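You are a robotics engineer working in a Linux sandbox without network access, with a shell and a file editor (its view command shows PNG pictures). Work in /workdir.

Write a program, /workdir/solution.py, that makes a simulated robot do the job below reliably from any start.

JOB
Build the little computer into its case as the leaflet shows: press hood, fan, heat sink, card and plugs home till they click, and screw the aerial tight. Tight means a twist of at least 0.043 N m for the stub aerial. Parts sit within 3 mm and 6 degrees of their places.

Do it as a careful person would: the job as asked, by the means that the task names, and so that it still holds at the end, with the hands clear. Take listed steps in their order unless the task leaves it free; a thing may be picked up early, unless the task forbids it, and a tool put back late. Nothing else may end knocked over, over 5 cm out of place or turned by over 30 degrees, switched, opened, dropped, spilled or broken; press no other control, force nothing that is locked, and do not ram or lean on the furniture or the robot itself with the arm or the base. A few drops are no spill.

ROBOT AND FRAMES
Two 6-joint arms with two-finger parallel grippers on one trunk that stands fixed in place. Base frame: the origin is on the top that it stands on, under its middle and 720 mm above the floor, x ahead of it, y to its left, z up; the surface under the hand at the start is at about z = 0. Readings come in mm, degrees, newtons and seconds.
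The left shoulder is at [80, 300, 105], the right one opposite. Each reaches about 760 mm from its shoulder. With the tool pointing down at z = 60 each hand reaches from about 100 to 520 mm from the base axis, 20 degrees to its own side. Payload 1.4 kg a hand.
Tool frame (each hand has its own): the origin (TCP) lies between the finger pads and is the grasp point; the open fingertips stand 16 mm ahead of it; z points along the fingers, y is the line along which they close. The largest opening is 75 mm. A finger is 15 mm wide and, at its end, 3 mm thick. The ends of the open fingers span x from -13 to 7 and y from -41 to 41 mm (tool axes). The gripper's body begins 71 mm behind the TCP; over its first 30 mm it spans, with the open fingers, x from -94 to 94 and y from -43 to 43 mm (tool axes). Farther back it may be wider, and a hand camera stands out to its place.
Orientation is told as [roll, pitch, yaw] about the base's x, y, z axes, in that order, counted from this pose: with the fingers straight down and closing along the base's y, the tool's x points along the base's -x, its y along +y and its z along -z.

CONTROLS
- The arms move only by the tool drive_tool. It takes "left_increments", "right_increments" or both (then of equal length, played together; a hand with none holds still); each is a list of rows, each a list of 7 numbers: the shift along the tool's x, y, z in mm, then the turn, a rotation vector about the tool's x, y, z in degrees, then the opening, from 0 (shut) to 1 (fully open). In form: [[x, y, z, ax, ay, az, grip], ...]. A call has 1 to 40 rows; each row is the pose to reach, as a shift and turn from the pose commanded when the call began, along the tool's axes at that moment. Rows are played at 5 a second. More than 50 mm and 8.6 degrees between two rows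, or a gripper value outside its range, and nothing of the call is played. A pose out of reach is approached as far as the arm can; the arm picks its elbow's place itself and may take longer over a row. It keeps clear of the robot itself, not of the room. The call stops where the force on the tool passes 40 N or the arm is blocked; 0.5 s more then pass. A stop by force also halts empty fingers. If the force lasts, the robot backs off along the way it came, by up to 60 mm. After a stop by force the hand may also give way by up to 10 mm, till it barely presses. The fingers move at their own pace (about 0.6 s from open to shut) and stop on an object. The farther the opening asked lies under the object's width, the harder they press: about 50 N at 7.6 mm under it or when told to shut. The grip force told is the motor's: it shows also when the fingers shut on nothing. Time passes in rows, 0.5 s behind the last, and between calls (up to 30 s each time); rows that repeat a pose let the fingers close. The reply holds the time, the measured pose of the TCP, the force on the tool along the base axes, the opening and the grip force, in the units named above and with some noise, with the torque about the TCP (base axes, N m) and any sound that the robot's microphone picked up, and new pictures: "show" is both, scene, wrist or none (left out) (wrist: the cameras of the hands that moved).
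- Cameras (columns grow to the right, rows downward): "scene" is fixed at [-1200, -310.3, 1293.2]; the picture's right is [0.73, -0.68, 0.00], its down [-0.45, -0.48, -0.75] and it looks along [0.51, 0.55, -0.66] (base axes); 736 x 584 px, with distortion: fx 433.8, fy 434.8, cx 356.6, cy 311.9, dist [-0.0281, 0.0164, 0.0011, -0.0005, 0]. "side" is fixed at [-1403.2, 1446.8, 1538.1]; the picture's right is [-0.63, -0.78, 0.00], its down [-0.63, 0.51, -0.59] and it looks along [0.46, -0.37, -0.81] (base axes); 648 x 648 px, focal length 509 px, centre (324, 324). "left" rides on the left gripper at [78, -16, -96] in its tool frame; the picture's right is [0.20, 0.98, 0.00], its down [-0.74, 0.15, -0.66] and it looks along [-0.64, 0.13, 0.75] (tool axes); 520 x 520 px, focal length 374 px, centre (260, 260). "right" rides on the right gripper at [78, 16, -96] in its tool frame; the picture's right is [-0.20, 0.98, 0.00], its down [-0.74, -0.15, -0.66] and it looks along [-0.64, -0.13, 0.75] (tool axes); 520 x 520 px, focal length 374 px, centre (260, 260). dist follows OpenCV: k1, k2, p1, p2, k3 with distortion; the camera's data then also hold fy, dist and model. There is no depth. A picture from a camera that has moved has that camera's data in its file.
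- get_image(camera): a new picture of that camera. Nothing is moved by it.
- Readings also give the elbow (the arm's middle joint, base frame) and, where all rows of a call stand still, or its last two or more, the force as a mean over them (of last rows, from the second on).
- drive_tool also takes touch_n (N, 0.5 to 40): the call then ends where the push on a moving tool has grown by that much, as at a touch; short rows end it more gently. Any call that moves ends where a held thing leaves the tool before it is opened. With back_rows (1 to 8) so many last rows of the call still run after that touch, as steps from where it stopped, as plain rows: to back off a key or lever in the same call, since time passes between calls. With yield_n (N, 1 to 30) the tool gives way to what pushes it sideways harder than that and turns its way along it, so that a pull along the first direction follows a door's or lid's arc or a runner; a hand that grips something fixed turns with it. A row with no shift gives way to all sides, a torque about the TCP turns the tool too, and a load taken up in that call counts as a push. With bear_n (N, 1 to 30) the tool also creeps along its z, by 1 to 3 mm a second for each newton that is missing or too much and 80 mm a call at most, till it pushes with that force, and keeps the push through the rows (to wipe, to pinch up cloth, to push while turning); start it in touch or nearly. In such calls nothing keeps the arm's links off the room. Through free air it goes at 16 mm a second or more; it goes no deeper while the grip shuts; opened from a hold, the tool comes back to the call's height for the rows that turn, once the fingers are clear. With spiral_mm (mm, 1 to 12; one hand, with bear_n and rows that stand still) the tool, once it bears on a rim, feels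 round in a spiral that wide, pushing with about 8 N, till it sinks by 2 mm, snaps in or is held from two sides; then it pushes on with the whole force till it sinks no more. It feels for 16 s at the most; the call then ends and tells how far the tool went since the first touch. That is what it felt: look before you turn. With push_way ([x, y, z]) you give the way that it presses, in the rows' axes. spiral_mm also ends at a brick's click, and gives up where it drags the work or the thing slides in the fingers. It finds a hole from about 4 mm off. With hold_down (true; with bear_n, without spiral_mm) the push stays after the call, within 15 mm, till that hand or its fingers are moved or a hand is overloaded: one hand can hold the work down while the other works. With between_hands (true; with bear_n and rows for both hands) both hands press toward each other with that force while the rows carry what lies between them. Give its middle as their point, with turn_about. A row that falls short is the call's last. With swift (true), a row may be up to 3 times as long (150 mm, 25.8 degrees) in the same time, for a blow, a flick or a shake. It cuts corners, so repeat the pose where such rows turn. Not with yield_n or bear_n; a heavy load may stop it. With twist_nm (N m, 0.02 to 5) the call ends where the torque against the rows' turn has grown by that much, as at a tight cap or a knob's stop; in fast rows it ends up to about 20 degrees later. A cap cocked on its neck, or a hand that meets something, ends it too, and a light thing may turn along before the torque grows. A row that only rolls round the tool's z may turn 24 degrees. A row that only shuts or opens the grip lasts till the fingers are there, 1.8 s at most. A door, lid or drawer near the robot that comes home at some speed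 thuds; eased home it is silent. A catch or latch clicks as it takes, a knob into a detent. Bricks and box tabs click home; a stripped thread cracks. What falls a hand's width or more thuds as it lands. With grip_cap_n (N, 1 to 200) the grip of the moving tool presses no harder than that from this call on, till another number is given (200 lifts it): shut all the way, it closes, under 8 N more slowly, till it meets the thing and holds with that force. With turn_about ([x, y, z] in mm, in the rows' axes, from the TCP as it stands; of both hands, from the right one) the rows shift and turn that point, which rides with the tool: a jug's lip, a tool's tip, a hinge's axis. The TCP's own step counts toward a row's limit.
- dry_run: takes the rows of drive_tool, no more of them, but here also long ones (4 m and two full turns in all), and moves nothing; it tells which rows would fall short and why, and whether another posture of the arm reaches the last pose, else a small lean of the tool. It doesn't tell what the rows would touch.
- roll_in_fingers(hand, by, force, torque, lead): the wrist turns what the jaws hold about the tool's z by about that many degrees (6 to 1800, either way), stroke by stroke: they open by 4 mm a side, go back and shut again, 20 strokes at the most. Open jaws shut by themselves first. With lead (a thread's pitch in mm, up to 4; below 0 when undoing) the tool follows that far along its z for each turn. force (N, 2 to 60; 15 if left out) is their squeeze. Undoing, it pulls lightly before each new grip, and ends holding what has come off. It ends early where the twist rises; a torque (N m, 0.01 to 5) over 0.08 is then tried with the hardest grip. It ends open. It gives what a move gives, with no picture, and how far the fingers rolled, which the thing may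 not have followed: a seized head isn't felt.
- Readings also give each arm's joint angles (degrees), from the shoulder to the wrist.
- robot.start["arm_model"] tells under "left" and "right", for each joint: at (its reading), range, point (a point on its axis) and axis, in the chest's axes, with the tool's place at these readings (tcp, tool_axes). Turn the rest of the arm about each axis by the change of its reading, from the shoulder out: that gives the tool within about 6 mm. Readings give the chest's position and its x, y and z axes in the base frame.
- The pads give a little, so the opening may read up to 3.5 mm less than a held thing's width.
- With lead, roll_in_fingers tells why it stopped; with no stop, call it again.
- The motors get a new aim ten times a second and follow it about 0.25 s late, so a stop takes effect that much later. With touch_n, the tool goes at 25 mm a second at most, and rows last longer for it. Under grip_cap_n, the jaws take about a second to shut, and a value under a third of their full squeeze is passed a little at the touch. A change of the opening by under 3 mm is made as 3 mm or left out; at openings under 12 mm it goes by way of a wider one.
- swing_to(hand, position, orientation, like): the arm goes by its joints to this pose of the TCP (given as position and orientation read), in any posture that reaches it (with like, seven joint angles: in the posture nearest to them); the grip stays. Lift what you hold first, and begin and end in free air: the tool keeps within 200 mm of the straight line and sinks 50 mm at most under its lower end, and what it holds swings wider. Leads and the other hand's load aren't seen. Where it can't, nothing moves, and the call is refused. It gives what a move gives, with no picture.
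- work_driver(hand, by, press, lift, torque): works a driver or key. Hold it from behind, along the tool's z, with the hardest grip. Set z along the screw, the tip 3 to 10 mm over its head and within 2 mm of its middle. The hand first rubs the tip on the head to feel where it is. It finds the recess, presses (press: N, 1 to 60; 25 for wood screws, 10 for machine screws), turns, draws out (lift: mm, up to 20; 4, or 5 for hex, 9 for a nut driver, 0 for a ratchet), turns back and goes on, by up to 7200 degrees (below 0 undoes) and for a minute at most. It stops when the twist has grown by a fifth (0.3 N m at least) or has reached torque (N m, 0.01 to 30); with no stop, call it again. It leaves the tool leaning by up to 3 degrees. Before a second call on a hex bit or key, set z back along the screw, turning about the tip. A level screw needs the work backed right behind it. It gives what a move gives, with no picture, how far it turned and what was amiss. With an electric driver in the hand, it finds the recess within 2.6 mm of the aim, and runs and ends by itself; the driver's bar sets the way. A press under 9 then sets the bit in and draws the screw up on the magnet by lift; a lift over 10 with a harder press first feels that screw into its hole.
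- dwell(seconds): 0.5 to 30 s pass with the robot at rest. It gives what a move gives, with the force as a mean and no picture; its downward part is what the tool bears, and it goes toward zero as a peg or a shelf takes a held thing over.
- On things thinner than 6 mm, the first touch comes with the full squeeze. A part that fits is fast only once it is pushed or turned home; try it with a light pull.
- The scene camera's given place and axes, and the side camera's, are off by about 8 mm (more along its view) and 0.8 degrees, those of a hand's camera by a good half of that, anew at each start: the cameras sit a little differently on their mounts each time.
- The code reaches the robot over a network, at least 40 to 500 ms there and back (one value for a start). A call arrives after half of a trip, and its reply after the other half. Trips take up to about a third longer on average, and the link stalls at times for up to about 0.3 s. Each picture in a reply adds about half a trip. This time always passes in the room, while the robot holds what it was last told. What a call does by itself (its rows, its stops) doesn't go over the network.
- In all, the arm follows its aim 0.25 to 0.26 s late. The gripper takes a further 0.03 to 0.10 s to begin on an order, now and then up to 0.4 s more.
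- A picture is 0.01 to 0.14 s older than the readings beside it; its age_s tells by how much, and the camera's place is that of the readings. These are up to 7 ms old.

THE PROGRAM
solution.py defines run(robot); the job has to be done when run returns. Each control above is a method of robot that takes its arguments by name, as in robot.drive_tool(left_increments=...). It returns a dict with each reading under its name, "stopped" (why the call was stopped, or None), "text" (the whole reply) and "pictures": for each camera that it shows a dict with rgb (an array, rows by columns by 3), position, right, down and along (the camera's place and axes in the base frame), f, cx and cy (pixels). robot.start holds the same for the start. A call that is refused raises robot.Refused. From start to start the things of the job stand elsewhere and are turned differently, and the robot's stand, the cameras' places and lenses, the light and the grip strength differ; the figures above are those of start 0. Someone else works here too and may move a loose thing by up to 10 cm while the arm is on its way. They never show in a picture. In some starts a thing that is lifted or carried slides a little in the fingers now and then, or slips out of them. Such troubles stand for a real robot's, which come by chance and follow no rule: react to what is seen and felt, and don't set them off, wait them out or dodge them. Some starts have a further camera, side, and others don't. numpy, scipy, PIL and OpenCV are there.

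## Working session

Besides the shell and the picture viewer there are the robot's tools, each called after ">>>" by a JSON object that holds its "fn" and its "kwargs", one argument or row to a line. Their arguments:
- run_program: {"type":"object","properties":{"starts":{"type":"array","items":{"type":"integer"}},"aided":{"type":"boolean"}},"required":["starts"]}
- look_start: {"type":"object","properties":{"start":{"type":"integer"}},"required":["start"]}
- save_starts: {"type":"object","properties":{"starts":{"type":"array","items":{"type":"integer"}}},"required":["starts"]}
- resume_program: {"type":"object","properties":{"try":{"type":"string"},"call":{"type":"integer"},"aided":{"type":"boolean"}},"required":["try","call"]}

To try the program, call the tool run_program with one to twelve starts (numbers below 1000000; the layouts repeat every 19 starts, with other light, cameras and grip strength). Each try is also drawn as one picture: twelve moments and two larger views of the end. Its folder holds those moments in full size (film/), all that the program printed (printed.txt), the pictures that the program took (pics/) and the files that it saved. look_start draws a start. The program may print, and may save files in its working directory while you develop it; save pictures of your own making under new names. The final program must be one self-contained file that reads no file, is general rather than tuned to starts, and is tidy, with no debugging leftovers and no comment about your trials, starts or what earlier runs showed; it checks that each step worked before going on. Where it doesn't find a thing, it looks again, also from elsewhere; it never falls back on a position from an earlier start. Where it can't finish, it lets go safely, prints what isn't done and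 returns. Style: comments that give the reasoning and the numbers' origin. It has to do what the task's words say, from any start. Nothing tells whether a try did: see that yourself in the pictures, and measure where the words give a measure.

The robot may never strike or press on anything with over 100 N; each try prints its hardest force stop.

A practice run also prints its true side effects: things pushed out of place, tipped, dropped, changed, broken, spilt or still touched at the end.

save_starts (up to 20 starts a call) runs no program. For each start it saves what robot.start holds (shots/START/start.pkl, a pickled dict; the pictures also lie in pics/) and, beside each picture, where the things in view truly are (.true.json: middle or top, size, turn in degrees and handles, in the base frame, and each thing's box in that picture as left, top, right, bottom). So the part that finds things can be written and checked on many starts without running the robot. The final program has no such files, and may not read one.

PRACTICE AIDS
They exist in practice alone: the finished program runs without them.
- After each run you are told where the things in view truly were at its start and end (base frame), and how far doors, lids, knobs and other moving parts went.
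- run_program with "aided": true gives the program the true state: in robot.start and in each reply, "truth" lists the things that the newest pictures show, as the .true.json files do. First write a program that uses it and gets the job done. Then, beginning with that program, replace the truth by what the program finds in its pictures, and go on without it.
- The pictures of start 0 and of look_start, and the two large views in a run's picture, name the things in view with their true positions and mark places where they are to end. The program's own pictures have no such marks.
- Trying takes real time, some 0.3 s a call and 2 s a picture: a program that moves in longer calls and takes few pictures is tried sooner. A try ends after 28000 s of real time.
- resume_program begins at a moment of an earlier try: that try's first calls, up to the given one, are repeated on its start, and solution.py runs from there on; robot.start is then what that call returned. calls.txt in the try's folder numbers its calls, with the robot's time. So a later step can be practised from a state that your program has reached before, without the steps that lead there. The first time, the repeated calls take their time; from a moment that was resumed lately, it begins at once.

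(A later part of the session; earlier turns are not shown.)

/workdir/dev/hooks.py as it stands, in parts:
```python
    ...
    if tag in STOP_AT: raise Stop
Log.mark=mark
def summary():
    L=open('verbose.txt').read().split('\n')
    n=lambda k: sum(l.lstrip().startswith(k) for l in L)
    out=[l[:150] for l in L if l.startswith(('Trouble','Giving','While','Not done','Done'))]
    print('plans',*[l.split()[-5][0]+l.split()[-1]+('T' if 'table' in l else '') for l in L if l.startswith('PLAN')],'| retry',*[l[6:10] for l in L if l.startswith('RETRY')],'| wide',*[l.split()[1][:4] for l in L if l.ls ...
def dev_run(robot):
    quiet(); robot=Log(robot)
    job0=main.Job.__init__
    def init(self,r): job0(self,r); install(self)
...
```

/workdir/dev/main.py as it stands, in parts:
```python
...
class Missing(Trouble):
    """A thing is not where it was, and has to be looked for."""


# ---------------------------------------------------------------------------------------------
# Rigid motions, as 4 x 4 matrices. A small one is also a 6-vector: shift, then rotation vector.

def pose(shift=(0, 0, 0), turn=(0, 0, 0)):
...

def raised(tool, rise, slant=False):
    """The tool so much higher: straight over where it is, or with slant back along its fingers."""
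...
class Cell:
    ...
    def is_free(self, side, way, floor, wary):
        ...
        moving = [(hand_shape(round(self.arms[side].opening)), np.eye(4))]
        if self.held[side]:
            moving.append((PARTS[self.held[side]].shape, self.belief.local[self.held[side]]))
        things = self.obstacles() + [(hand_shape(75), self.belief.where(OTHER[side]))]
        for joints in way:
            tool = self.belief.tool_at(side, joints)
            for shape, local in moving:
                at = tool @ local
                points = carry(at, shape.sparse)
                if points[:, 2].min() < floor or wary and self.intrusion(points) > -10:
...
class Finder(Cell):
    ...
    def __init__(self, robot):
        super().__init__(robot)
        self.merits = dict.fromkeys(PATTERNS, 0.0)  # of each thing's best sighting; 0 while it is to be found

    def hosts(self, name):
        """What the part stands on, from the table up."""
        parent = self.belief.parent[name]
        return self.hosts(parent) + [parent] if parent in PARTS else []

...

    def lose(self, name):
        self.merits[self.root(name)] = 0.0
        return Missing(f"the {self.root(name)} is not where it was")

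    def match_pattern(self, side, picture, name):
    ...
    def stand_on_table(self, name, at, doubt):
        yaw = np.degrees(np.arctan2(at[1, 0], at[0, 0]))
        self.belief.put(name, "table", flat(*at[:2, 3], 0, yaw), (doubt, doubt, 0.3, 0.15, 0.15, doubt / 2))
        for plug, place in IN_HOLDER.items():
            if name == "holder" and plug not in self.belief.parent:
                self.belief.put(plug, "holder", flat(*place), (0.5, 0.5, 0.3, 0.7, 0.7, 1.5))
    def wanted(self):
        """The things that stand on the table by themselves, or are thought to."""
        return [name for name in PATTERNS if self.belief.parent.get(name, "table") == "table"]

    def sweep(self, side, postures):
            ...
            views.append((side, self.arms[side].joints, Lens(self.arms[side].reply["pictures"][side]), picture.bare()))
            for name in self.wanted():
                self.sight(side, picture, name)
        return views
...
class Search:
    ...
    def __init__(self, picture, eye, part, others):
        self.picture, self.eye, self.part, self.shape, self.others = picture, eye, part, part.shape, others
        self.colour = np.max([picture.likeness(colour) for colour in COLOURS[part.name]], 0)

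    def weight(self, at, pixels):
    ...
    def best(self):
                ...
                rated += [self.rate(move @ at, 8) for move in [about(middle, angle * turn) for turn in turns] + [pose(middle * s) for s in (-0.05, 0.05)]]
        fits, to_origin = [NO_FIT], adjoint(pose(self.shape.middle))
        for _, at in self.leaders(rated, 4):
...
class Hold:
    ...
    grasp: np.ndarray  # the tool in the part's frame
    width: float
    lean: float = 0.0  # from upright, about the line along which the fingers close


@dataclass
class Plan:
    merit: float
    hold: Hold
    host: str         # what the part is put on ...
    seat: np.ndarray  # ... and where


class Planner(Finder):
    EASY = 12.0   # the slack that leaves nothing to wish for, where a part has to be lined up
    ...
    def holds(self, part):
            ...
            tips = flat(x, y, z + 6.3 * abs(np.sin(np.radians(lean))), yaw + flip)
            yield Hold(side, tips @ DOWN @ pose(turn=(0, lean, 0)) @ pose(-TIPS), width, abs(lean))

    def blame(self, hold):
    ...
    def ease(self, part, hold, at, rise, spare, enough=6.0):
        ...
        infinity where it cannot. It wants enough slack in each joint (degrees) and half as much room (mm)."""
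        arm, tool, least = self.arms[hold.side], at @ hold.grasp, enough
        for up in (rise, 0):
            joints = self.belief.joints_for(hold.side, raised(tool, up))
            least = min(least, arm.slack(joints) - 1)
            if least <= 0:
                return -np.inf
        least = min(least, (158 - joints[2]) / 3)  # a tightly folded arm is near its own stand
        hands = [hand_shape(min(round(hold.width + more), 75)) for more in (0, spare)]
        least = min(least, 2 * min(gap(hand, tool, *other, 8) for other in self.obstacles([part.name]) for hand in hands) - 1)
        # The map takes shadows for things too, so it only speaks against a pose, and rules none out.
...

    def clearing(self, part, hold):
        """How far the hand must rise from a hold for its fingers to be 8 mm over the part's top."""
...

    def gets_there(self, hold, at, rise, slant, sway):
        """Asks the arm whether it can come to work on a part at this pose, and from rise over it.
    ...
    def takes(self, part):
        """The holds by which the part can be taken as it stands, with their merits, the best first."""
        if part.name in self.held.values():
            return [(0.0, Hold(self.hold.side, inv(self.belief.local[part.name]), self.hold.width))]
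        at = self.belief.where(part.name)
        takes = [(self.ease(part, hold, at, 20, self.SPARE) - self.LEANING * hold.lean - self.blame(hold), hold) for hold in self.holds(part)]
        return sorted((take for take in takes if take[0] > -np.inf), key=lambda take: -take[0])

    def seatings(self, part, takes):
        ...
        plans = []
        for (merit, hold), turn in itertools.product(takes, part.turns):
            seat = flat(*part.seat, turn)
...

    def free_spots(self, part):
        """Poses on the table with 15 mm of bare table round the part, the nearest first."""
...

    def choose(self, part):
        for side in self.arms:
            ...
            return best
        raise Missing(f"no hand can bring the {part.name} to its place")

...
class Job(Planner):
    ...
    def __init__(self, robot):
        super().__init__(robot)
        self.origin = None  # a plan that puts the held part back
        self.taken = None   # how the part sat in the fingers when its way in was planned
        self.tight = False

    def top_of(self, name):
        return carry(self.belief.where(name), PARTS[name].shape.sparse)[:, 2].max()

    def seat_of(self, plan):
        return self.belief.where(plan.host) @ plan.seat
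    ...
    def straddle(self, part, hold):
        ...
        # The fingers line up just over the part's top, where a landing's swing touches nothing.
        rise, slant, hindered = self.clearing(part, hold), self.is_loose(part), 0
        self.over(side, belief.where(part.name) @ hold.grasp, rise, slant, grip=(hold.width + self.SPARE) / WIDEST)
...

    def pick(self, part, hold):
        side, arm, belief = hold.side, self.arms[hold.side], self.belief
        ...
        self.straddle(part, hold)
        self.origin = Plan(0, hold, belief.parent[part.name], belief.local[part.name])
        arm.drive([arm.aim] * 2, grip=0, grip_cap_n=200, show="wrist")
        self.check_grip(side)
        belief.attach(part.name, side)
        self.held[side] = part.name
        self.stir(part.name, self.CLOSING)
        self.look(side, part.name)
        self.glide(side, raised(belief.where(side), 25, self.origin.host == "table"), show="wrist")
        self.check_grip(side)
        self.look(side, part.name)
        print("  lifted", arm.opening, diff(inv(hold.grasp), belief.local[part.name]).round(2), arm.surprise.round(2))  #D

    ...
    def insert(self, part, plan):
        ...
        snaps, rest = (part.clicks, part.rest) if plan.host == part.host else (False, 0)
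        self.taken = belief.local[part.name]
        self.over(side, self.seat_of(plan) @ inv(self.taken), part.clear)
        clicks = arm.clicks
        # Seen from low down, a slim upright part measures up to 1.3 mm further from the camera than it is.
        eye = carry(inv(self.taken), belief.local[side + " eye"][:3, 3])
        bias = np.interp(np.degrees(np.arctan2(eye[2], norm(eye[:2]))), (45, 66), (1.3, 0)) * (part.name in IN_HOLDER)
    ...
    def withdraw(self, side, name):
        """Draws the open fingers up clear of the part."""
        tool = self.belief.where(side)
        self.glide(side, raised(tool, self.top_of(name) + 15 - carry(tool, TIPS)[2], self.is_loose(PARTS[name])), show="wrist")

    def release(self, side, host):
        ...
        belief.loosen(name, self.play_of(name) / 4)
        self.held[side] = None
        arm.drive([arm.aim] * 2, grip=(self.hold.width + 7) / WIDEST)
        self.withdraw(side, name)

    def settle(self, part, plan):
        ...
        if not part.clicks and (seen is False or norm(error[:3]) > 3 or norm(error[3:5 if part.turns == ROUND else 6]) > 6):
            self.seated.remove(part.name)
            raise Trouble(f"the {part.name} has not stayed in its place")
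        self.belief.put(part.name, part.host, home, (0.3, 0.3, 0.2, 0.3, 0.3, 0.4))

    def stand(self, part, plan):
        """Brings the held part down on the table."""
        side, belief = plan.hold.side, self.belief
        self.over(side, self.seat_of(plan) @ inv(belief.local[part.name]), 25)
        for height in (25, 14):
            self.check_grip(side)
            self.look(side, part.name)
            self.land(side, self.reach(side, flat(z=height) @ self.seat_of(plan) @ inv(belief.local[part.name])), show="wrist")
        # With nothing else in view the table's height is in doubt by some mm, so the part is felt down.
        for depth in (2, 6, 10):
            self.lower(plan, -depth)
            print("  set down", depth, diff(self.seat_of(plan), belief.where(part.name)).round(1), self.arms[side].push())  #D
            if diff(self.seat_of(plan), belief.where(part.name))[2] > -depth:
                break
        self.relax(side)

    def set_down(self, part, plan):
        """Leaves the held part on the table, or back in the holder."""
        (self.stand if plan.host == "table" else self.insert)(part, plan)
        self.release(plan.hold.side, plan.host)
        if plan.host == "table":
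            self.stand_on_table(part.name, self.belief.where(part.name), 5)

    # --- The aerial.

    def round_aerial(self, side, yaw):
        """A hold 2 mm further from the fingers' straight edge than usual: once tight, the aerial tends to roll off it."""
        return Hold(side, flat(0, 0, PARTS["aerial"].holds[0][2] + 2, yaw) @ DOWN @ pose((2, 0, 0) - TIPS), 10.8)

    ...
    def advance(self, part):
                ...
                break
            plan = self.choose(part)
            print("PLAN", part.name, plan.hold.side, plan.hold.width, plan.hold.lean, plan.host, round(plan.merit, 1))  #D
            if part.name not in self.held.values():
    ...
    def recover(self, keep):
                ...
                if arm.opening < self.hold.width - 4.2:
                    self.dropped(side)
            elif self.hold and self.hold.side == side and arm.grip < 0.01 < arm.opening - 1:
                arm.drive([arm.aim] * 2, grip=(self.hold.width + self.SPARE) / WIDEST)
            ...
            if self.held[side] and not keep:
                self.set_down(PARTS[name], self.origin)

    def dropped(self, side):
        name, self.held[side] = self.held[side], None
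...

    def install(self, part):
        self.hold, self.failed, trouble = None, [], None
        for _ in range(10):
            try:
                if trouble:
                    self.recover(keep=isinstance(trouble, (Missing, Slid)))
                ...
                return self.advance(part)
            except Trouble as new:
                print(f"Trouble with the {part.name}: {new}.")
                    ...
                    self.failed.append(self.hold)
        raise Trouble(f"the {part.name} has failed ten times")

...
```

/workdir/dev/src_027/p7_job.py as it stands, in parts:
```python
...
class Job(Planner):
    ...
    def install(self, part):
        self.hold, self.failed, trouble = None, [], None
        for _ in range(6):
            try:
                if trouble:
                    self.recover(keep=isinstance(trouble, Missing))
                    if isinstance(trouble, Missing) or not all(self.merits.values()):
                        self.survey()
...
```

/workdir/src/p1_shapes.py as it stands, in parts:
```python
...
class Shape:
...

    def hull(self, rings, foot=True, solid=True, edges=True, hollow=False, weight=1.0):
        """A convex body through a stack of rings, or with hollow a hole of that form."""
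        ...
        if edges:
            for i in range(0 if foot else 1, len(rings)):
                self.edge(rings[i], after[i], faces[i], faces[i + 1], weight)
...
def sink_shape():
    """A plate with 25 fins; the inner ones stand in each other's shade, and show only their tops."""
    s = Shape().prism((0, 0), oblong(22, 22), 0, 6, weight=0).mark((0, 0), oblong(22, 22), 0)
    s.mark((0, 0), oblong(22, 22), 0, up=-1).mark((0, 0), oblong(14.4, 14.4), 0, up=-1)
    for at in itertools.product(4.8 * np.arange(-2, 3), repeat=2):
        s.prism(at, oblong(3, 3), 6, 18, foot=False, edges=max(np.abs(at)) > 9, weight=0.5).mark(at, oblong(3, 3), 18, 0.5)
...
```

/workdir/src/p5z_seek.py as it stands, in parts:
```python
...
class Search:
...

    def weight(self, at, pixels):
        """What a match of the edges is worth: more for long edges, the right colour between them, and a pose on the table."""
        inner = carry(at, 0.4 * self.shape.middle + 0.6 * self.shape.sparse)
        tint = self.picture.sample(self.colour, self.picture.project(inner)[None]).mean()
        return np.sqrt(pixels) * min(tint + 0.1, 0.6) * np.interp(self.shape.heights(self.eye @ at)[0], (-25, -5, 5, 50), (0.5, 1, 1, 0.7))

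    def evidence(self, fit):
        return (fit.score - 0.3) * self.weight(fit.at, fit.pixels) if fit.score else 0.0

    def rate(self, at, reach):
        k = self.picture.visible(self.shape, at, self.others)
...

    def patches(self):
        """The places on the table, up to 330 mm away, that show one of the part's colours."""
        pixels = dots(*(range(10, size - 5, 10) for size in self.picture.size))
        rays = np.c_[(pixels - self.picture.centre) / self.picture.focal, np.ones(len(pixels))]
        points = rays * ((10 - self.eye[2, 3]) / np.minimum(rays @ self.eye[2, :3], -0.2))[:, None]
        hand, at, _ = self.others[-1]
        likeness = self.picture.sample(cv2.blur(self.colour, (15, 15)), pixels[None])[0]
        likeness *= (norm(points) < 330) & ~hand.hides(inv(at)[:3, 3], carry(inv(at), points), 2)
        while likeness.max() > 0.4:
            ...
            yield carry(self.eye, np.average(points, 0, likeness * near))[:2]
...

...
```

```bash
cd /workdir/dev; cat viz.py | head -40; cat > _t.py <<'E'
from seek2 import *
ims=[]
for i,k in ((18,1),(42,0),(6,0),(6,1),(41,1),(46,0)):
    d=D[i]; job=state(d['run'],d['state']); v=d['views'][k]
    pic=feed(job,v['side'],v['reply']); eye=job.belief.where(v['side']+' eye'); sh=PARTS[d['name']].shape
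    o=job.hiders(v['side'],d['name']); S=Search(pic,eye,PARTS[d['name']],o); f=S.best()
    ims.append(cv2.resize(draw(pic,[(sh,f.at,o)],size=500,text=f"{i} {d['name']}",pad=70),(500,500)))
cv2.imwrite('/tmp/a.png',np.vstack([np.hstack(ims[:3]),np.hstack(ims[3:])]))
E
python _t.py
```

```text
import sys; sys.path.insert(0,'/workdir/dev')
from main import *
from sheet import sheet
np.set_printoptions(precision=2,suppress=True,linewidth=190)
COLS=[(0,255,255),(255,0,255),(0,255,0),(0,0,255),(255,255,0),(255,128,0),(255,255,255)]*3
def draw(pic,items,scale=2,pad=14,box=None,gain=1.5,text='',size=None):
    """items: (shape, at, others)"""
    uvs=[pic.lines(s,at,pic.visible(s,at,o))[1] for s,at,o in items]
    al=np.concatenate(uvs+[np.zeros((0,2))])
    if box is None and len(al):
        lo=np.maximum(al.min(0).astype(int)-pad,0); hi=np.minimum(al.max(0).astype(int)+pad,520)
    else:
        box=box or (0,0,520,520); lo,hi=np.array(box[:2]),np.array(box[2:])
    if size: scale=min(size/max(hi-lo),6)
    im=pic.rgb[lo[1]:hi[1],lo[0]:hi[0],::-1]
    im=cv2.resize((255*(im/255.)**(1/gain)).astype(np.uint8),None,fx=scale,fy=scale,interpolation=cv2.INTER_CUBIC)
    for uv,col in zip(uvs,COLS):
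        for u,v in np.round((uv-lo+.5)*scale-.5).astype(int):
            if u>=0 and v>=0: im[v:v+1+(scale>3),u:u+1+(scale>3)]=col
    im=np.ascontiguousarray(im[::-1,::-1])
    for i,t in enumerate(text.split('\n')):
        cv2.putText(im,t,(3,14+15*i),0,.45,(0,0,0),3); cv2.putText(im,t,(3,14+15*i),0,.45,(255,255,255),1)
    return im
```

View /tmp/a.png

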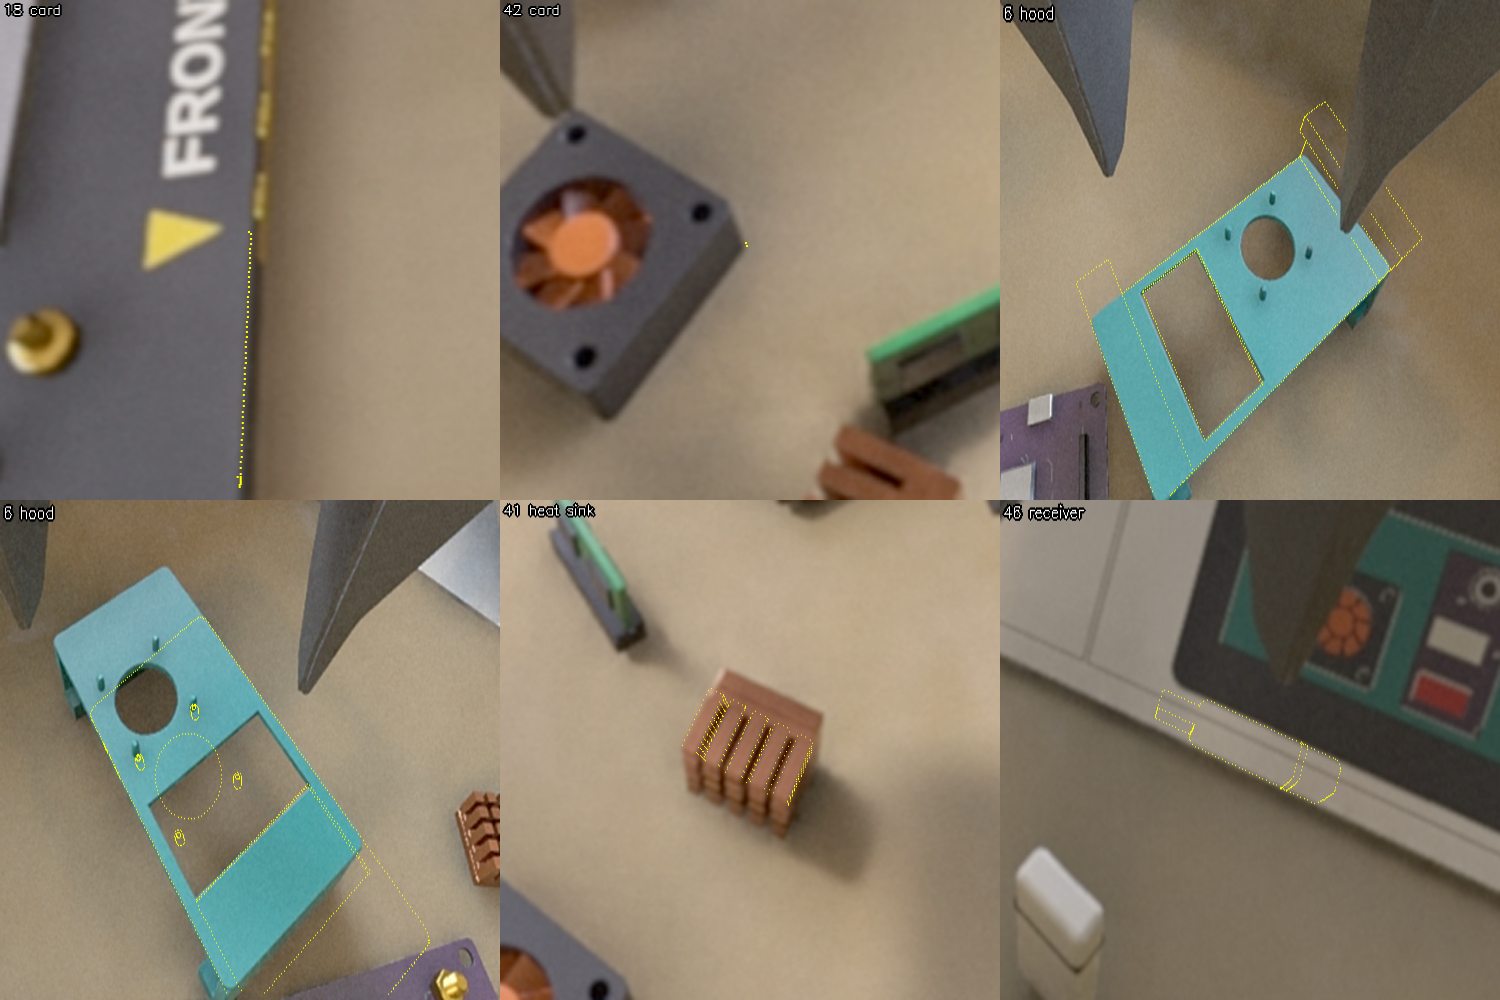

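```bash
cd /workdir/dev; cat > _e.py <<'E'
from ed import *
f='src/p1_shapes.py'
sub(f,'''def hull(self, rings, foot=True, solid''','''def hull(self, rings, foot=True, head=True, solid''')
sub(f,'''for i in range(0 if foot else 1, len(rings)):''','''for i in range(not foot, len(rings) - (not head)):''')
sub(f,'''    s = Shape().prism((0, 0), oblong(22, 22), 0, 6, weight=0).mark((0, 0), oblong(22, 22), 0)
    s.mark((0, 0), oblong(22, 22), 0, up=-1).mark((0, 0), oblong(14.4, 14.4), 0, up=-1)
''','''    s = Shape().prism((0, 0), oblong(22, 22), 0, 6, head=False).mark((0, 0), oblong(14.4, 14.4), 0, up=-1)
''')
f='src/p5z_seek.py'
cut(f,'''    def weight(self''','''    def evidence(''','''    def weight(self, at, pixels):
        """What a match of the edges is worth: more for long edges with the right colour between them,
        less for a pose in the air or in the table, and little for one behind or inside another thing."""
        inner, middle = carry(at, 0.4 * self.shape.middle + 0.6 * self.shape.sparse), carry(at, self.shape.middle[None])
        tint = self.picture.sample(self.colour, self.picture.project(inner)[None]).mean()
        hidden = any(other.hides(inv(m)[:3, 3], carry(inv(m), middle))[0] for other, m, _ in self.others[:-1])
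        grounded = np.interp(self.shape.heights(self.eye @ at)[0], (-25, -5, 5, 50), (0.5, 1, 1, 0.7))
        return np.sqrt(pixels) * min(tint + 0.1, 0.6) * grounded * (0.3 if hidden else 1)

''')
sub(f,'''points = rays * ((10 - self.eye[2, 3])''','''points = rays * ((min(self.shape.high - self.shape.low) / 2 - self.eye[2, 3])''')
sub(f,'''at yaws 12 degrees apart."""
        distinct = 360 // len(self.part.turns)''','''at yaws that move its ends by about 5 mm."""
        distinct, stride = 360 // len(self.part.turns), min(int(300 / self.shape.radius), 12)''')
sub(f,'range(0, yaws, 12)]','range(0, yaws, stride)]')
sub(f,'int(15 + 0.8 * self.shape.radius)','int(15 + self.shape.radius)')
sub(f,'((14, 8), (10, 6), (5, 5))','((14, 8), (10, 6), (5, 5), (2.5, 4))')
E
python _e.py && python build.py dev; time python seek2.py > /tmp/o.txt; grep -c . /tmp/o.txt; grep -v "s  | OK" /tmp/o.txt; grep "sink\|hood" /tmp/o.txt; awk '{print $0}' /tmp/o.txt | grep -o " [0-9.]*s " | sort -n | tail -3
```

```text
96

30 aerial    t 90 nc 6  3.4s  | -- e 0.0 s0.00 dt  48 d54.2 z 166 | -- e-0.0 s0.30 dt  84 d 7.6 z  29
30 aerial    t 90 nc 8  3.6s  | -- e 0.0 s0.31 dt -80 d79.7 z  30 | -- e 0.0 s0.00 dt  48 d51.7 z 164
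38 aerial    t  0 nc 4  3.1s  | -- e 0.9 s0.43 dt 110 d61.2 z -43 | -- e 0.9 s0.44 dt 111 d64.5 z -48
56 card      t 69 nc19  7.1s  | -- e 4.5 s0.65 dt  34 d155.0 z   1 | -- e 4.3 s0.63 dt  34 d154.0 z   2
 1 receiver  t  0 nc 1  2.2s  | -- e 2.9 s0.65 dt 163 d 8.1 z  16 | -- e 2.4 s0.61 dt 157 d 2.9 z   2
23 receiver  t 90 nc 9  4.2s  | -- e 2.4 s0.68 dt -84 d62.6 z  11 | -- e 2.4 s0.66 dt -70 d60.4 z  10
46 receiver  t  0 nc16  6.6s  | -- e 2.4 s0.57 dt  95 d110.9 z -12 | -- e 2.4 s0.58 dt  97 d103.6 z  -2
46 receiver  t  0 nc12  5.6s  | -- e 2.8 s0.68 dt  23 d 9.1 z  16 | OK e 2.7 s0.68 dt   0 d 9.7 z   0
 9 stick     t 90 nc 2  2.6s  | -- e 2.6 s0.61 dt -74 d31.4 z  20 | -- e 2.6 s0.61 dt -74 d28.4 z  15
 9 stick     t 90 nc 1  2.3s  | -- e 2.5 s0.69 dt -68 d27.1 z   0 | -- e 2.4 s0.68 dt -68 d27.0 z   0
 3 heat sink t  0 nc 1  3.1s  | OK e 7.2 s0.74 dt   1 d10.3 z   2 | OK e 7.2 s0.74 dt   1 d10.3 z   2
 3 heat sink t  0 nc 1  3.0s  | OK e 6.0 s0.67 dt   0 d11.9 z   1 | OK e 6.0 s0.67 dt   0 d11.8 z   1
10 heat sink t  0 nc 1  3.3s  | OK e 5.8 s0.65 dt   0 d 8.0 z  -0 | OK e 5.8 s0.65 dt   0 d 8.0 z  -0
10 heat sink t  0 nc 3  3.7s  | OK e 7.2 s0.76 dt   1 d 6.1 z   0 | OK e 7.1 s0.73 dt   1 d 6.2 z   1
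41 heat sink t 90 nc 5  3.6s  | OK e 3.2 s0.53 dt  -1 d 2.4 z  -1 | OK e 2.2 s0.44 dt   1 d 2.9 z   1
41 heat sink t 90 nc 7  4.0s  | OK e 3.5 s0.63 dt -14 d 0.8 z   2 | OK e 2.8 s0.48 dt   8 d 5.5 z  -1
48 heat sink t  0 nc 2  3.5s  | OK e 6.7 s0.71 dt   0 d10.7 z   2 | OK e 6.7 s0.71 dt   0 d10.7 z   2
48 heat sink t  0 nc 1  3.3s  | OK e 5.1 s0.63 dt   1 d11.3 z   0 | OK e 5.1 s0.64 dt   1 d11.2 z   0
55 heat sink t180 nc 1  2.6s  | OK e 4.7 s0.72 dt  -4 d 7.3 z  -2 | OK e 4.3 s0.69 dt  -5 d 7.1 z  -1
55 heat sink t180 nc 2  2.8s  | OK e 4.3 s0.66 dt  -2 d 9.2 z  -1 | OK e 3.6 s0.64 dt  -4 d 9.2 z  -1
 6 hood      t  0 nc 2  9.2s  | OK e12.0 s0.80 dt   0 d10.9 z   2 | OK e12.0 s0.80 dt   0 d10.9 z   2
 6 hood      t  0 nc 2  9.3s  | OK e12.0 s0.77 dt   0 d12.1 z   2 | OK e12.0 s0.77 dt   0 d12.1 z   2
59 hood      t  0 nc 2  8.1s  | OK e12.0 s0.80 dt   1 d 7.9 z   2 | OK e12.0 s0.80 dt   1 d 7.9 z   2
59 hood      t  0 nc 2  8.5s  | OK e11.5 s0.73 dt   0 d 8.4 z   2 | OK e11.5 s0.73 dt   0 d 8.4 z   2
 8.5s 
 9.2s 
 9.3s 
real	3m31.780s
user	6m58.960s
sys	0m0.716s
```

```bash
cd /workdir/dev; cat > _e.py <<'E'
from ed import *
f='src/p5z_seek.py'
cut(f,'''    def weight(self''','''    def evidence(''','''    def hidden(self, points, things):
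        return np.any([shape.hides(inv(at)[:3, 3], carry(inv(at), points), 2) for shape, at, _ in things], 0)

    def weight(self, at, pixels):
        """What a match of the edges is worth: more for long edges with the right colour between them,
        less for a pose in the air or in the table, and little for one behind or inside another thing."""
        inner = carry(at, 0.4 * self.shape.middle + 0.6 * self.shape.sparse)
        tint = self.picture.sample(self.colour, self.picture.project(inner)[None]).mean()
        grounded = np.interp(self.shape.heights(self.eye @ at)[0], (-25, -5, 5, 50), (0.5, 1, 1, 0.7))
        hidden = self.hidden(carry(at, self.shape.middle[None]), self.others[:-1]).any()
        return np.sqrt(pixels) * min(tint + 0.1, 0.6) * grounded * (0.3 if hidden else 1)

''')
cut(f,'''    def patches(self''','''    def lying(''','''    def patches(self):
        """The places up to 330 mm away, on the table or on a known thing, that show one of the part's colours."""
        pixels, half = dots(*(range(10, size - 5, 10) for size in self.picture.size)), min(self.shape.high - self.shape.low) / 2
        rays = np.c_[(pixels - self.picture.centre) / self.picture.focal, np.ones(len(pixels))]
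        points = rays * ((half - self.eye[2, 3]) / np.minimum(rays @ self.eye[2, :3], -0.2))[:, None]
        likeness = self.picture.sample(cv2.blur(self.colour, (15, 15)), pixels[None])[0]
        likeness *= (norm(points) < 330) & ~self.hidden(points, self.others[-1:])
        while likeness.max() > 0.4:
            near = norm(points - points[likeness.argmax()]) < max(self.shape.radius, 25)
            nearer = np.outer(np.arange(1, 0.6, -0.02), np.average(points, 0, likeness * near))
            yield carry(self.eye, nearer[self.hidden(nearer, self.others).argmin()]) - (0, 0, half)
            likeness *= ~near

''')
sub(f,'flat(*place) @ at','pose(place) @ at')
E
python _e.py && python build.py dev; time python seek2.py > /tmp/o.txt; grep -c . /tmp/o.txt; grep -v "s  | OK" /tmp/o.txt; awk '{print $0}' /tmp/o.txt | grep -o " [0-9.]*s " | sort -n | tail -3
```

```text
96

30 aerial    t 90 nc 8  3.8s  | -- e 0.0 s0.00 dt  48 d51.7 z 164 | -- e 0.0 s0.00 dt  48 d51.7 z 164
38 aerial    t  0 nc 4  3.1s  | -- e 0.9 s0.43 dt 110 d61.2 z -43 | -- e 0.9 s0.44 dt 111 d64.5 z -48
42 card      t  0 nc14  6.4s  | -- e 0.8 s0.48 dt  68 d53.4 z  -1 | -- e 0.8 s0.47 dt  69 d53.1 z   0
49 card      t  0 nc 8  4.6s  | -- e 2.1 s0.47 dt  88 d86.6 z  18 | -- e 0.7 s0.36 dt  86 d99.9 z   6
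56 card      t 69 nc19  7.8s  | -- e 4.5 s0.65 dt  34 d155.0 z   1 | -- e 4.3 s0.63 dt  34 d154.0 z   2
 1 receiver  t  0 nc 1  2.3s  | -- e 2.9 s0.65 dt 163 d 8.1 z  16 | -- e 2.4 s0.61 dt 157 d 2.9 z   2
39 receiver  t121 nc 2  2.7s  | -- e 2.4 s0.53 dt -60 d 5.3 z  -0 | -- e 2.4 s0.54 dt -60 d 5.4 z  -1
46 receiver  t  0 nc16  6.4s  | -- e 2.4 s0.57 dt  95 d110.9 z -12 | -- e 2.4 s0.58 dt  97 d103.6 z  -2
46 receiver  t  0 nc12  5.3s  | -- e 2.8 s0.68 dt  23 d 9.1 z  16 | OK e 2.7 s0.68 dt   0 d 9.7 z   0
 9.4s 
 9.6s 
 10.1s 
real	3m38.504s
user	7m12.694s
sys	0m0.708s
```

```bash
cd /workdir/dev; cat > _e.py <<'E'
from ed import *
f='src/p0_head.py'
sub(f,'''    """A thing is not where it was, and has to be looked for."""
''','''    """A thing is not where it was, and has to be looked for."""


class Lost(Trouble):
    """A thing has been looked for everywhere, in vain."""
''')
sub(f,'''def raised(''','''def tilt_of(m):
    return np.degrees(np.arccos(np.clip(m[2, 2], -1, 1)))


def raised(''')

f='src/p5_find.py'
sub(f,'dict.fromkeys(PATTERNS, 0.0)','dict.fromkeys(PARTS, 0.0)')
sub(f,'''        parent = self.belief.parent[name]
        return self.hosts''','''        parent = self.belief.parent.get(name, "holder" if name in IN_HOLDER else "table")
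        return self.hosts''')
sub(f,'''    def lose(self, name):
        self.merits[self.root(name)] = 0.0
        return Missing(f"the {self.root(name)} is not where it was")
''','''    def lose(self, name, why=None):
        self.merits[self.root(name)] = 0.0
        return Missing(why or f"the {self.root(name)} is not where it was")
''')
sub(f,'''(doubt, doubt, 0.3, 0.15, 0.15, doubt / 2))
''','''(doubt, doubt, 0.3, 0.15, 0.15, doubt / 2))
        self.fallen.discard(name)
''')
sub(f,'''        """The things that stand on the table by themselves, or are thought to."""
        return [name for name in PATTERNS if self.belief.parent.get(name, "table") == "table"]
''','''        """The things that stand upright on the table by themselves, or may do so."""
        loose = [name for name in PATTERNS if self.belief.parent.get(name, "table") == "table"]
        return [name for name in loose if name not in self.fallen or not self.merits[name]]

    def span(self):
        """The y of the outermost things. Only between them is there sure to be table; a wall has its colour too."""
        ys = [self.belief.where(name)[1, 3] for name in self.known()]
        return min(ys) - 30, max(ys) + 30
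''')

f='src/p5z_seek.py'
sub(f,'''        self.colour = np.max([picture.likeness(colour) for colour in COLOURS[part.name]], 0)
''','''        self.colours = [picture.likeness(colour) for colour in COLOURS[part.name]]
''')
sub(f,'''        tint = self.picture.sample(self.colour, self.picture.project(inner)[None]).mean()
''','''        tints = np.concatenate([self.picture.sample(colour, self.picture.project(inner)[None]) for colour in self.colours])
        tint = min(tints.max(0).mean() + 0.1, 0.6) * (1 + tints.max(1).min()) / 2
''')
sub(f,'np.sqrt(pixels) * min(tint + 0.1, 0.6) * grounded','np.sqrt(pixels) * tint * grounded')
sub(f,'with the right colour between them','with the right colours between them')
sub(f,'cv2.blur(self.colour, (15, 15))','cv2.blur(np.max(self.colours, 0), (15, 15))')
cut(f,'''        fits, to_origin = [NO_FIT]''',None,'''        fits = [self.near(at, 2, 5) for _, at in self.leaders(rated, 4)]
        self.fits = sorted(fits + [NO_FIT], key=lambda fit: -self.evidence(fit))  #D
        return max(fits, key=self.evidence, default=NO_FIT)

    def near(self, at, shift, turn):
        """The best fit within about so many mm and degrees of a pose."""
        ray, to_origin = np.r_[unit(inv(at)[:3, 3] - self.shape.middle), 0, 0, 0], adjoint(pose(self.shape.middle))
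        cov = np.diag(np.repeat([shift ** 2, turn ** 2], 3)) + 36 * np.outer(ray, ray)
        return self.picture.search(self.shape, at, to_origin @ cov @ to_origin.T, self.others)


class Seeker(Finder):
    SIGN = 2.3  # the least evidence that is worth a second look; true sightings give 2.7 to 12

    def middle_of(self, name):
        return carry(self.belief.where(name), PARTS[name].shape.middle)

    def lay(self, name, at):
        """Takes a part to lie at about this pose: on the table, unless it is clearly higher."""
        if PARTS[name].turns == ROUND:  # with its x level, as the fingers must close
            at = at @ flat(yaw=np.degrees(np.arctan2(-at[2, 0], at[2, 1])))
        low = PARTS[name].shape.heights(at)[0]
        self.belief.put(name, "table", flat(z=0 if low > 7 else -low) @ at, np.zeros(6))
        self.belief.loosen(name, self.on_table(name, (8, 8, 6 if low > 7 else 2.5, 6, 6, 6)))
        self.fallen.add(name)

    def fall(self, name):
        """Notes that a part has got away from where it was."""
        self.lay(name, flat(*self.middle_of(name)[:2]) @ PARTS[name].shape.resting(pose(turn=(90, 0, 0))))
        self.merits[name] = 0.0

    def peer(self, point, turn):
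        """Brings a hand to look at a point, turned so far from the way its arm points. Returns which, or None."""
        outward = {side: point[:2] - arm.points[0, :2] for side, arm in self.arms.items()}
        for side, height, lean in itertools.product(sorted(outward, key=lambda side: norm(outward[side])), (110, 160), (0, 15, 30, -15, 45)):
            bearing = np.degrees(np.arctan2(*outward[side][::-1]))
            try:
                joints = self.reach(side, flat(*point[:2], 0, bearing) @ pose(turn=(0, -lean, 0)) @ flat(z=height, yaw=turn) @ DOWN, 2, 3)
                if not self.is_free(side, [joints], 40, True):
                    continue
                self.park(OTHER[side])
                stops = self.route(side, joints)
            except Trouble:
                continue
            self.play(side, stops, [joints] * 2, grip=1, show="wrist")
            return side
        return None

    def examine(self, name, point, turn):
        """Searches a view of this point, and any sign of the part from two more sides: one view may
        mistake its ends. Returns the pose that all views bear out best, after the sum of their evidence."""
        searches, guesses = [], []
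        for aside in (turn, 65, -65):
            side = self.peer(point, aside)
            if side:
                search = Search(self.picture(side), self.belief.where(side + " eye"), PARTS[name], self.hiders(side, name))
                fit = search.best()
                self.robot.spotted(search, fit)  #D
                searches.append(search)
                if search.evidence(fit) > self.SIGN:
                    guesses.append(search.eye @ fit.at)
            if not guesses:
                return 0.0, None
            point = carry(guesses[0], PARTS[name].shape.middle)
        sums = [sum(search.evidence(search.near(inv(search.eye) @ at, 4, 4)) for search in searches) * 3 / max(len(searches), 2) for at in guesses]
        print("  examined", np.round(sums, 1), [(carry(at, PARTS[name].shape.middle).round(), round(tilt_of(at))) for at in guesses])  #D
        return max(sums), guesses[np.argmax(sums)]

    def seek(self, name, turn):
        """Looks for a part from close by, in rings round its last place; a fall takes it up to 250 mm."""
        last, (right, left), best = self.middle_of(name)[:2], self.span(), (0.0, None)
        rings = np.clip(last + np.r_[circle(220, 6, turn), circle(440, 12, turn)], (100, right), (480, left))
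        for i, point in enumerate([last, *rings]):
            best = max(best, self.examine(name, point, turn), key=lambda found: found[0])
            # Clear evidence ends the search at once; weaker must stay the best for a while.
            if best[0] > max(10.5 - 0.4 * i, 3.2 * self.SIGN):
                break
        else:
            return
        self.lay(name, best[1])
        for aside in (65, -65):
            side = self.peer(self.middle_of(name), aside)
            if side:
                self.look(side, name)
        self.merits[name], at = self.FOUND, self.belief.where(name)
        print("FOUND", name, self.middle_of(name).round(), round(tilt_of(at)), PARTS[name].shape.heights(at)[0].round(1), self.robot.truth(name))  #D
        if tilt_of(at) < 4 and at[2, 3] < 5:
            self.stand_on_table(name, at, 5)

    def locate(self, name):
        """Looks for the part and the base while one of them is missing: by turns all over the
        table and round the part's last place. A fallen part is most likely there."""
        for attempt in range(6):
            missing = [thing for thing in ("base", self.root(name)) if not self.merits[thing] and thing not in self.held.values()]
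            if not missing:
                return
            if attempt == 5:
                raise Lost(f"the {missing[0]} is nowhere to be seen")
            if missing == [name] and name in self.known() and (name not in PATTERNS or (name in self.fallen) != attempt % 2):
                self.seek(name, (0, 30, -30)[attempt % 3])
            else:
                self.survey()
''')

f='src/p6_plan.py'
sub(f,'''    width: float
    lean: float = 0.0  # from upright, about the line along which the fingers close
''','''    width: float

    @property
    def lean(self):
        """The angle between the fingers and the part's way down."""
        return 180 - tilt_of(self.grasp)

    def hand(self, spare=0):
        return hand_shape(min(round(self.width + spare), 75))
''')
sub(f,'class Planner(Finder)','class Planner(Seeker)')
sub(f,''' @ pose(-TIPS), width, abs(lean))
''',''' @ pose(-TIPS), width)

    def rescues(self, part, at):
        """The holds from any side, for a part that lies at this pose. Low ones just touch what it lies on."""
        floor = part.shape.heights(at)[0] - 0.5
        for (x, y, z, yaw, width), flip, lean in itertools.product(part.holds, HALVES, range(-175, 180, 7)):
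            tool = at @ flat(x, y, z + 6, yaw + flip) @ DOWN @ pose(turn=(0, lean, 0)) @ pose(-PADS)
            sunk = max(floor - carry(tool, TIPS + level(oblong(12.6, width + self.SPARE), 0, 0))[:, 2].min(), 0)
            holds = [Hold(side, inv(at) @ raised(tool, sunk), width) for side in self.arms]
            hand = holds[0].hand(self.SPARE)
            if tilt_of(tool) > 125 and sunk < 8 and gap(hand, holds[0].grasp, part.shape, np.eye(4), 2) > 1:
                yield from holds

    def present_hold(self):
        return Hold(self.hold.side, inv(self.belief.local[self.held[self.hold.side]]), self.hold.width)
''')
sub(f,'''        arm, tool, least = self.arms[hold.side], at @ hold.grasp, enough
''','''        arm, tool, least = self.arms[hold.side], at @ hold.grasp, enough
        hands = hold.hand(), hold.hand(spare)
        if hands[1].heights(tool)[0] < min(part.shape.heights(at)[0], 0) - 1.5:
            return -np.inf
''')
sub(f,'''        hands = [hand_shape(min(round(hold.width + more), 75)) for more in (0, spare)]
''','')
cut(f,'''    def clearing(''','''    def gets_there''','''    def clearing(self, part, hold, at):
        """How far the hand must rise from a hold for its fingers to be 8 mm over the part at this pose."""
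        return part.shape.heights(at)[1] + 8 - carry(at @ hold.grasp, TIPS)[2]

''')
cut(f,'''        if part.name in self.held.values():
            return [(0.0''','''        return sorted((take''','''        if part.name in self.held.values():
            return [(0.0, self.present_hold())]
        at = self.belief.where(part.name)
        holds = self.rescues(part, at) if part.name in self.fallen else self.holds(part)
        takes = [(self.ease(part, hold, at, 20, self.SPARE) - self.LEANING * hold.lean - self.blame(hold), hold) for hold in holds]
''')
sub(f,'''itertools.product(takes, part.turns):''','''itertools.product([take for take in takes if take[1].lean < 45], part.turns):''')
cut(f,'''    def free_spots(''','''    def choose(''','''    def rest_for(self, part, hold):
        """The most upright attitude in which this hold can set the part on the table. None if, let go
        so, it would not tip onto its foot, or from upside down at least onto its side."""
        shape, tilt = part.shape, tilt_of(self.belief.where(part.name))
        foot = np.abs(shape.points[shape.points[:, 2] < 0.5, :2]).max(0).min()
        most = 0.7 * np.degrees(np.arctan2(foot, shape.middle[2])) if tilt < 103 else min(tilt - 15, 110)
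        for angle in sorted(range(-180, 180, 3), key=abs):
            at = shape.resting(pose(turn=angle * hold.grasp[:3, 1]))
            if abs(angle) > most and part.name not in self.held.values():
                break
            if hold.hand(7).heights(at @ hold.grasp)[0] > -1:
                return at
        return None

    def free_spots(self, part, rest):
        """Places and yaws on the table with 15 mm of bare table round the part resting so, the nearest first."""
        things, spots = self.obstacles([part.name]), dots(range(120, 461, 30), np.arange(*self.span(), 30))
        spots = spots[norm(np.abs(spots) - (60, 300)) > 170]
        size = np.ptp(carry(rest, part.shape.points), axis=0) + 30
        floor = level(dots(*(np.linspace(-s / 2, s / 2, int(s / 8) + 2) for s in size[:2])), (0, 0), 0)
        for spot, yaw in itertools.product(spots[np.argsort(norm(spots - self.middle_of(part.name)[:2]))], range(0, 360, 30)):
            at = flat(*spot, 0, yaw)
            if self.intrusion(carry(at, floor)) < 0 and all(gap(part.shape, at @ rest, *other, 20) >= 20 for other in things):
                yield at

    def relays(self, part, firsts, seconds, rest):
        """Plans that set the part down by one of the first holds, where it comes to rest so that
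        one of the second holds can take it; each with that hold and pose. They come as the spots do, the
        easy ones at once and the others at the end."""
        others = []
        for spot in self.free_spots(part, rest) if firsts and seconds else ():
            puts = [(self.ease(part, hold, spot @ at, 25, 7), merit, hold, spot @ at) for merit, hold, at in firsts]
            puts = [put for put in puts if put[0] > -5]
            takes = [(self.ease(part, hold, spot @ rest, 20, self.SPARE), merit, hold) for merit, hold in seconds if puts]
            for (put, merit, hold, at), (take, second_merit, second) in itertools.product(puts, takes):
                relay = Plan(merit + put + take + second_merit, hold, "table", at), second, spot @ rest
                if relay[0].merit > firsts[0][0] + seconds[0][0] - 1:
                    yield relay
                elif take > -5:
                    others.append(relay)
        yield from sorted(others, key=lambda other: -other[0].merit)

    def best_plan(self, part, sway):
        """A wrist rolls only 118 degrees each way, so a part that fits one way round may have to be
        set down and taken again; that is also worth it for much more ease. A fallen part is taken
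        with a lean toward its top and set down with the opposite lean, which turns it by up to 90 degrees."""
        here = self.belief.where(part.name)

        @functools.cache
        def can_take(hold):
            return self.held[hold.side] or self.gets_there(hold, here, self.clearing(part, hold, here), self.is_loose(part), sway)

        def can_put(plan):
            return self.gets_there(plan.hold, self.belief.where(plan.host) @ plan.seat, part.clear, False, sway)

        def first(count, items, test):
            return list(itertools.islice(filter(test, items), count))

        takes = self.takes(part)
        direct = next((plan for plan in self.seatings(part, takes) if can_take(plan.hold) and can_put(plan)), None)
        if direct and (direct.merit > -10 or part.name in IN_HOLDER):
            return direct
        rest, seconds = part.shape.resting(np.eye(4)), []
        firsts = first(3, (take + (self.rest_for(part, take[1]),) for take in takes), lambda take: take[2] is not None and can_take(take[1]))
        if firsts:
            seatings = self.seatings(part, [(-self.LEANING * hold.lean, hold) for hold in self.holds(part)])
            seconds = [(plan.merit, plan.hold) for plan in first(4, seatings, can_put)]
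        elif part.name in self.fallen:  # no hand can lean far enough here, so it is laid elsewhere first
            rest = part.shape.resting(here)
            firsts = first(3, (take + (rest,) for take in takes), lambda take: can_take(take[1]))
            rescues = [hold for hold in self.rescues(part, rest) if hold.hand().heights(rest @ hold.grasp)[0] > -1.5]
            seconds = [(0.0, hold) for hold in first(8, sorted(rescues, key=lambda hold: hold.lean), lambda hold: self.rest_for(part, hold) is not None)]
        for relay, second, at in itertools.islice(self.relays(part, firsts, seconds, rest), 40):
            if direct and relay.merit < direct.merit + 4:
                break
            if can_put(relay) and self.gets_there(second, at, self.clearing(part, second, at), True, sway):
                return relay
        return direct

''')
sub(f,'''        raise Missing(f"no hand can bring the {part.name} to its place")''','''        why = f"no hand can bring the {part.name} to its place"
        raise Trouble(why) if part.name in self.held.values() else self.lose(part.name, why)''')

f='src/p7_job.py'
sub(f,'''        self.origin = None  # a plan that puts the held part back
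        self.taken = None   # how the part sat in the fingers when its way in was planned
''','''        self.origin = None  # what the held part was taken from, and its pose there
''')
cut(f,'''    def top_of(''','''    def seat_of''','')
sub(f,'self.clearing(part, hold), self.is_loose(part), 0','self.clearing(part, hold, belief.where(part.name)), self.is_loose(part), 0')
sub(f,'''    def pick(self''','''    def check_hold(self, plan):
        self.check_grip(plan.hold.side)
        if norm(diff(plan.hold.grasp, self.present_hold().grasp)[3:]) > 8:
            raise Slid(f"the {self.held[plan.hold.side]} has turned in the fingers")

    def pick(self''')
sub(f,'''        self.origin = Plan(0, hold, belief.parent[part.name], belief.local[part.name])
        arm.drive([arm.aim] * 2, grip=0, grip_cap_n=200, show="wrist")
''','''        self.origin = belief.parent[part.name], belief.local[part.name]
        arm.drive([arm.aim] * 2, grip=0, grip_cap_n=200, show="wrist")
        if arm.opening < 1 and self.look(side, part.name) == [False]:
            self.fall(part.name)
''')
sub(f,'''        self.held[side] = part.name
        self.stir''','''        self.held[side] = part.name
        self.fallen.discard(part.name)
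        self.stir''')
sub(f,'''25, self.origin.host == "table"), show="wrist")
        self.check_grip(side)
        self.look(side, part.name)
''','''25, self.origin[0] == "table"), show="wrist")
        self.check_grip(side)
        self.look(side, part.name)
''')
sub(f,'''        if self.held[side]:
            self.check_grip(side)
        *place, load = self.look(side, *around, part.name)
        if False in place and True not in place:
            raise self.lose(root)
        if self.held[side] and norm(diff(self.taken, self.belief.local[part.name])[3:]) > 8:
            raise Slid(f"the {part.name} has turned in the fingers")
''','''        self.check_grip(side)
        *place, load = self.look(side, *around, part.name)
        if False in place and True not in place:
            raise self.lose(root)
        self.check_hold(plan)
''')
sub(f,'''        self.taken = belief.local[part.name]
        self.over(side, self.seat_of(plan) @ inv(self.taken), part.clear)
''','''        self.check_hold(plan)
        self.over(side, self.seat_of(plan) @ self.present_hold().grasp, part.clear)
''')
sub(f,'carry(inv(self.taken), belief.local','carry(plan.hold.grasp, belief.local')
sub(f,'''        tool = self.belief.where(side)
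        self.glide(side, raised(tool, self.top_of(name) + 15 -''','''        tool, top = self.belief.where(side), PARTS[name].shape.heights(self.belief.where(name))[1]
        self.glide(side, raised(tool, top + 15 -''')
sub(f,'''            self.seated.remove(part.name)
''','''            self.seated.remove(part.name)
            if seen is False:
                self.fall(part.name)
''')
cut(f,'''        side, belief = plan.hold.side, self.belief
        self.over(side, self.seat_of(plan) @ inv(belief.local[part.name]), 25)''','''    # --- The aerial.''','''        side, belief = plan.hold.side, self.belief
        self.check_hold(plan)
        self.over(side, plan.seat @ self.present_hold().grasp, 25)
        for height in (25, 14):
            self.look(side, part.name)
            self.check_hold(plan)
            self.land(side, self.reach(side, flat(z=height) @ plan.seat @ self.present_hold().grasp), show="wrist")
        # With nothing else in view the table's height is in doubt by some mm, so the part is felt down.
        for depth in (2, 6, 10):
            self.lower(plan, -depth)
            print("  set down", depth, diff(self.seat_of(plan), belief.where(part.name)).round(1), self.arms[side].push())  #D
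            if belief.where(part.name)[2, 3] > plan.seat[2, 3] - depth:
                break
        self.relax(side)

    def set_down(self, part, plan):
        """Leaves the held part on the table, or back in the holder."""
        (self.stand if plan.host == "table" else self.insert)(part, plan)
        self.release(plan.hold.side, plan.host)
        if plan.host == "table" and tilt_of(plan.seat) > 4:
            self.fall(part.name)
        elif plan.host == "table":
            self.stand_on_table(part.name, self.belief.where(part.name), 5)
            self.merits[part.name] = self.FOUND

''')
cut(f,'''        for name in self.wanted():
            if not self.merits[name] and name in''','''            plan = self.choose''','''        for _ in range(6):
            self.locate(part.name)
            if part.name in self.seated:
                break
''')
sub(f,'''plan.hold.lean, plan.host, round(plan.merit, 1))''','''round(plan.hold.lean), plan.host, round(plan.merit, 1), *(["tilt", round(tilt_of(plan.seat))] if tilt_of(plan.seat) > 1 else []))''')
sub(f,'''                    self.dropped(side)
''','''                    self.held[side] = None
                    self.fall(name)
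                    self.robot.mark(self, "dropped")  #D
''')
sub(f,'''self.set_down(PARTS[name], self.origin)''','''self.set_down(PARTS[name], Plan(0, self.present_hold(), *self.origin))''')
cut(f,'''    def dropped(''','''    def install(''','')
cut(f,'''        for _ in range(10):
            try:
                if trouble:''','''            except Trouble as new''','''        for _ in range(12):
            try:
                if trouble:
                    self.recover(keep=isinstance(trouble, (Missing, Slid)))
                return self.advance(part)
            except Lost:
                raise
''')
sub(f,'has failed ten times','has failed twelve times')
sub('dev/hooks.py','''Log.mark=mark
''','''Log.mark=mark
def spotted(self,search,fit):
    print('  spot',self.n,[(round(search.evidence(f),1),round(f.score,2),carry(search.eye@f.at,search.shape.middle).round().tolist(),round(tilt_of(search.eye@f.at))) for f in search.fits[:2]],flush=True)
    cv2.imwrite(f'ov/{self.n:03d}.jpg',draw(search.picture,[(search.shape,fit.at,search.others)] if fit.score else [],scale=1.5,box=(0,0,520,520),text=f'{self.n} {search.evidence(fit):.1f}'),[1,88])
Log.spotted=spotted
def truth(self,name):
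    t=truth_of(self.last,name); return t and (t['centre'],t['tilt'])
Log.truth=truth
''')
sub('dev/hooks.py',"l.split()[-5][0]+l.split()[-1]+('T' if 'table' in l else '')","(lambda w:w[-5][0]+w[-1])(l.split(' tilt')[0].split())+('T' if 'table' in l else '')")
E
python _e.py && python build.py dev; python -m pyflakes main.py 2>&1 | head; cat > _t.py <<'E'
import glob,json
for s in range(19):
    L={}
    for f in glob.glob(f'/workdir/shots/{s}/pics/*.true.json'):
        d=json.load(open(f)); d=d if isinstance(d,list) else d.get('things',d)
        for t in d: L[t['name']]=t.get('centre') or t.get('middle')
    if 'wrist rest' in L:
        ys=[v[1] for k,v in L.items() if k in('case base','plug holder','computer board','heat sink','servo card','case hood','cooling fan')]
        print(s,L['wrist rest'][1]-1040,min(ys),min(ys)-(L['wrist rest'][1]-1040))
    else: print(s,len(L))
E
python _t.py
```

```text
python3.13: No module named pyflakes
0 -610.0 -185.0 425.0
1 -660.0 -225.0 435.0
2 -560.0 -222.0 338.0
3 -710.0 -300.0 410.0
4 -660.0 -137.0 523.0
5 15
6 -610.0 -165.0 445.0
7 -560.0 -216.0 344.0
8 -560.0 -188.0 372.0
9 -610.0 -163.0 447.0
10 -660.0 -252.0 408.0
11 -660.0 -186.0 474.0
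12 -610.0 -291.0 319.0
13 -510.0 -65.0 445.0
14 -610.0 -182.0 428.0
15 -860.0 -448.0 412.0
16 -610.0 -255.0 355.0
17 -560.0 -139.0 421.0
18 -710.0 -294.0 416.0
```

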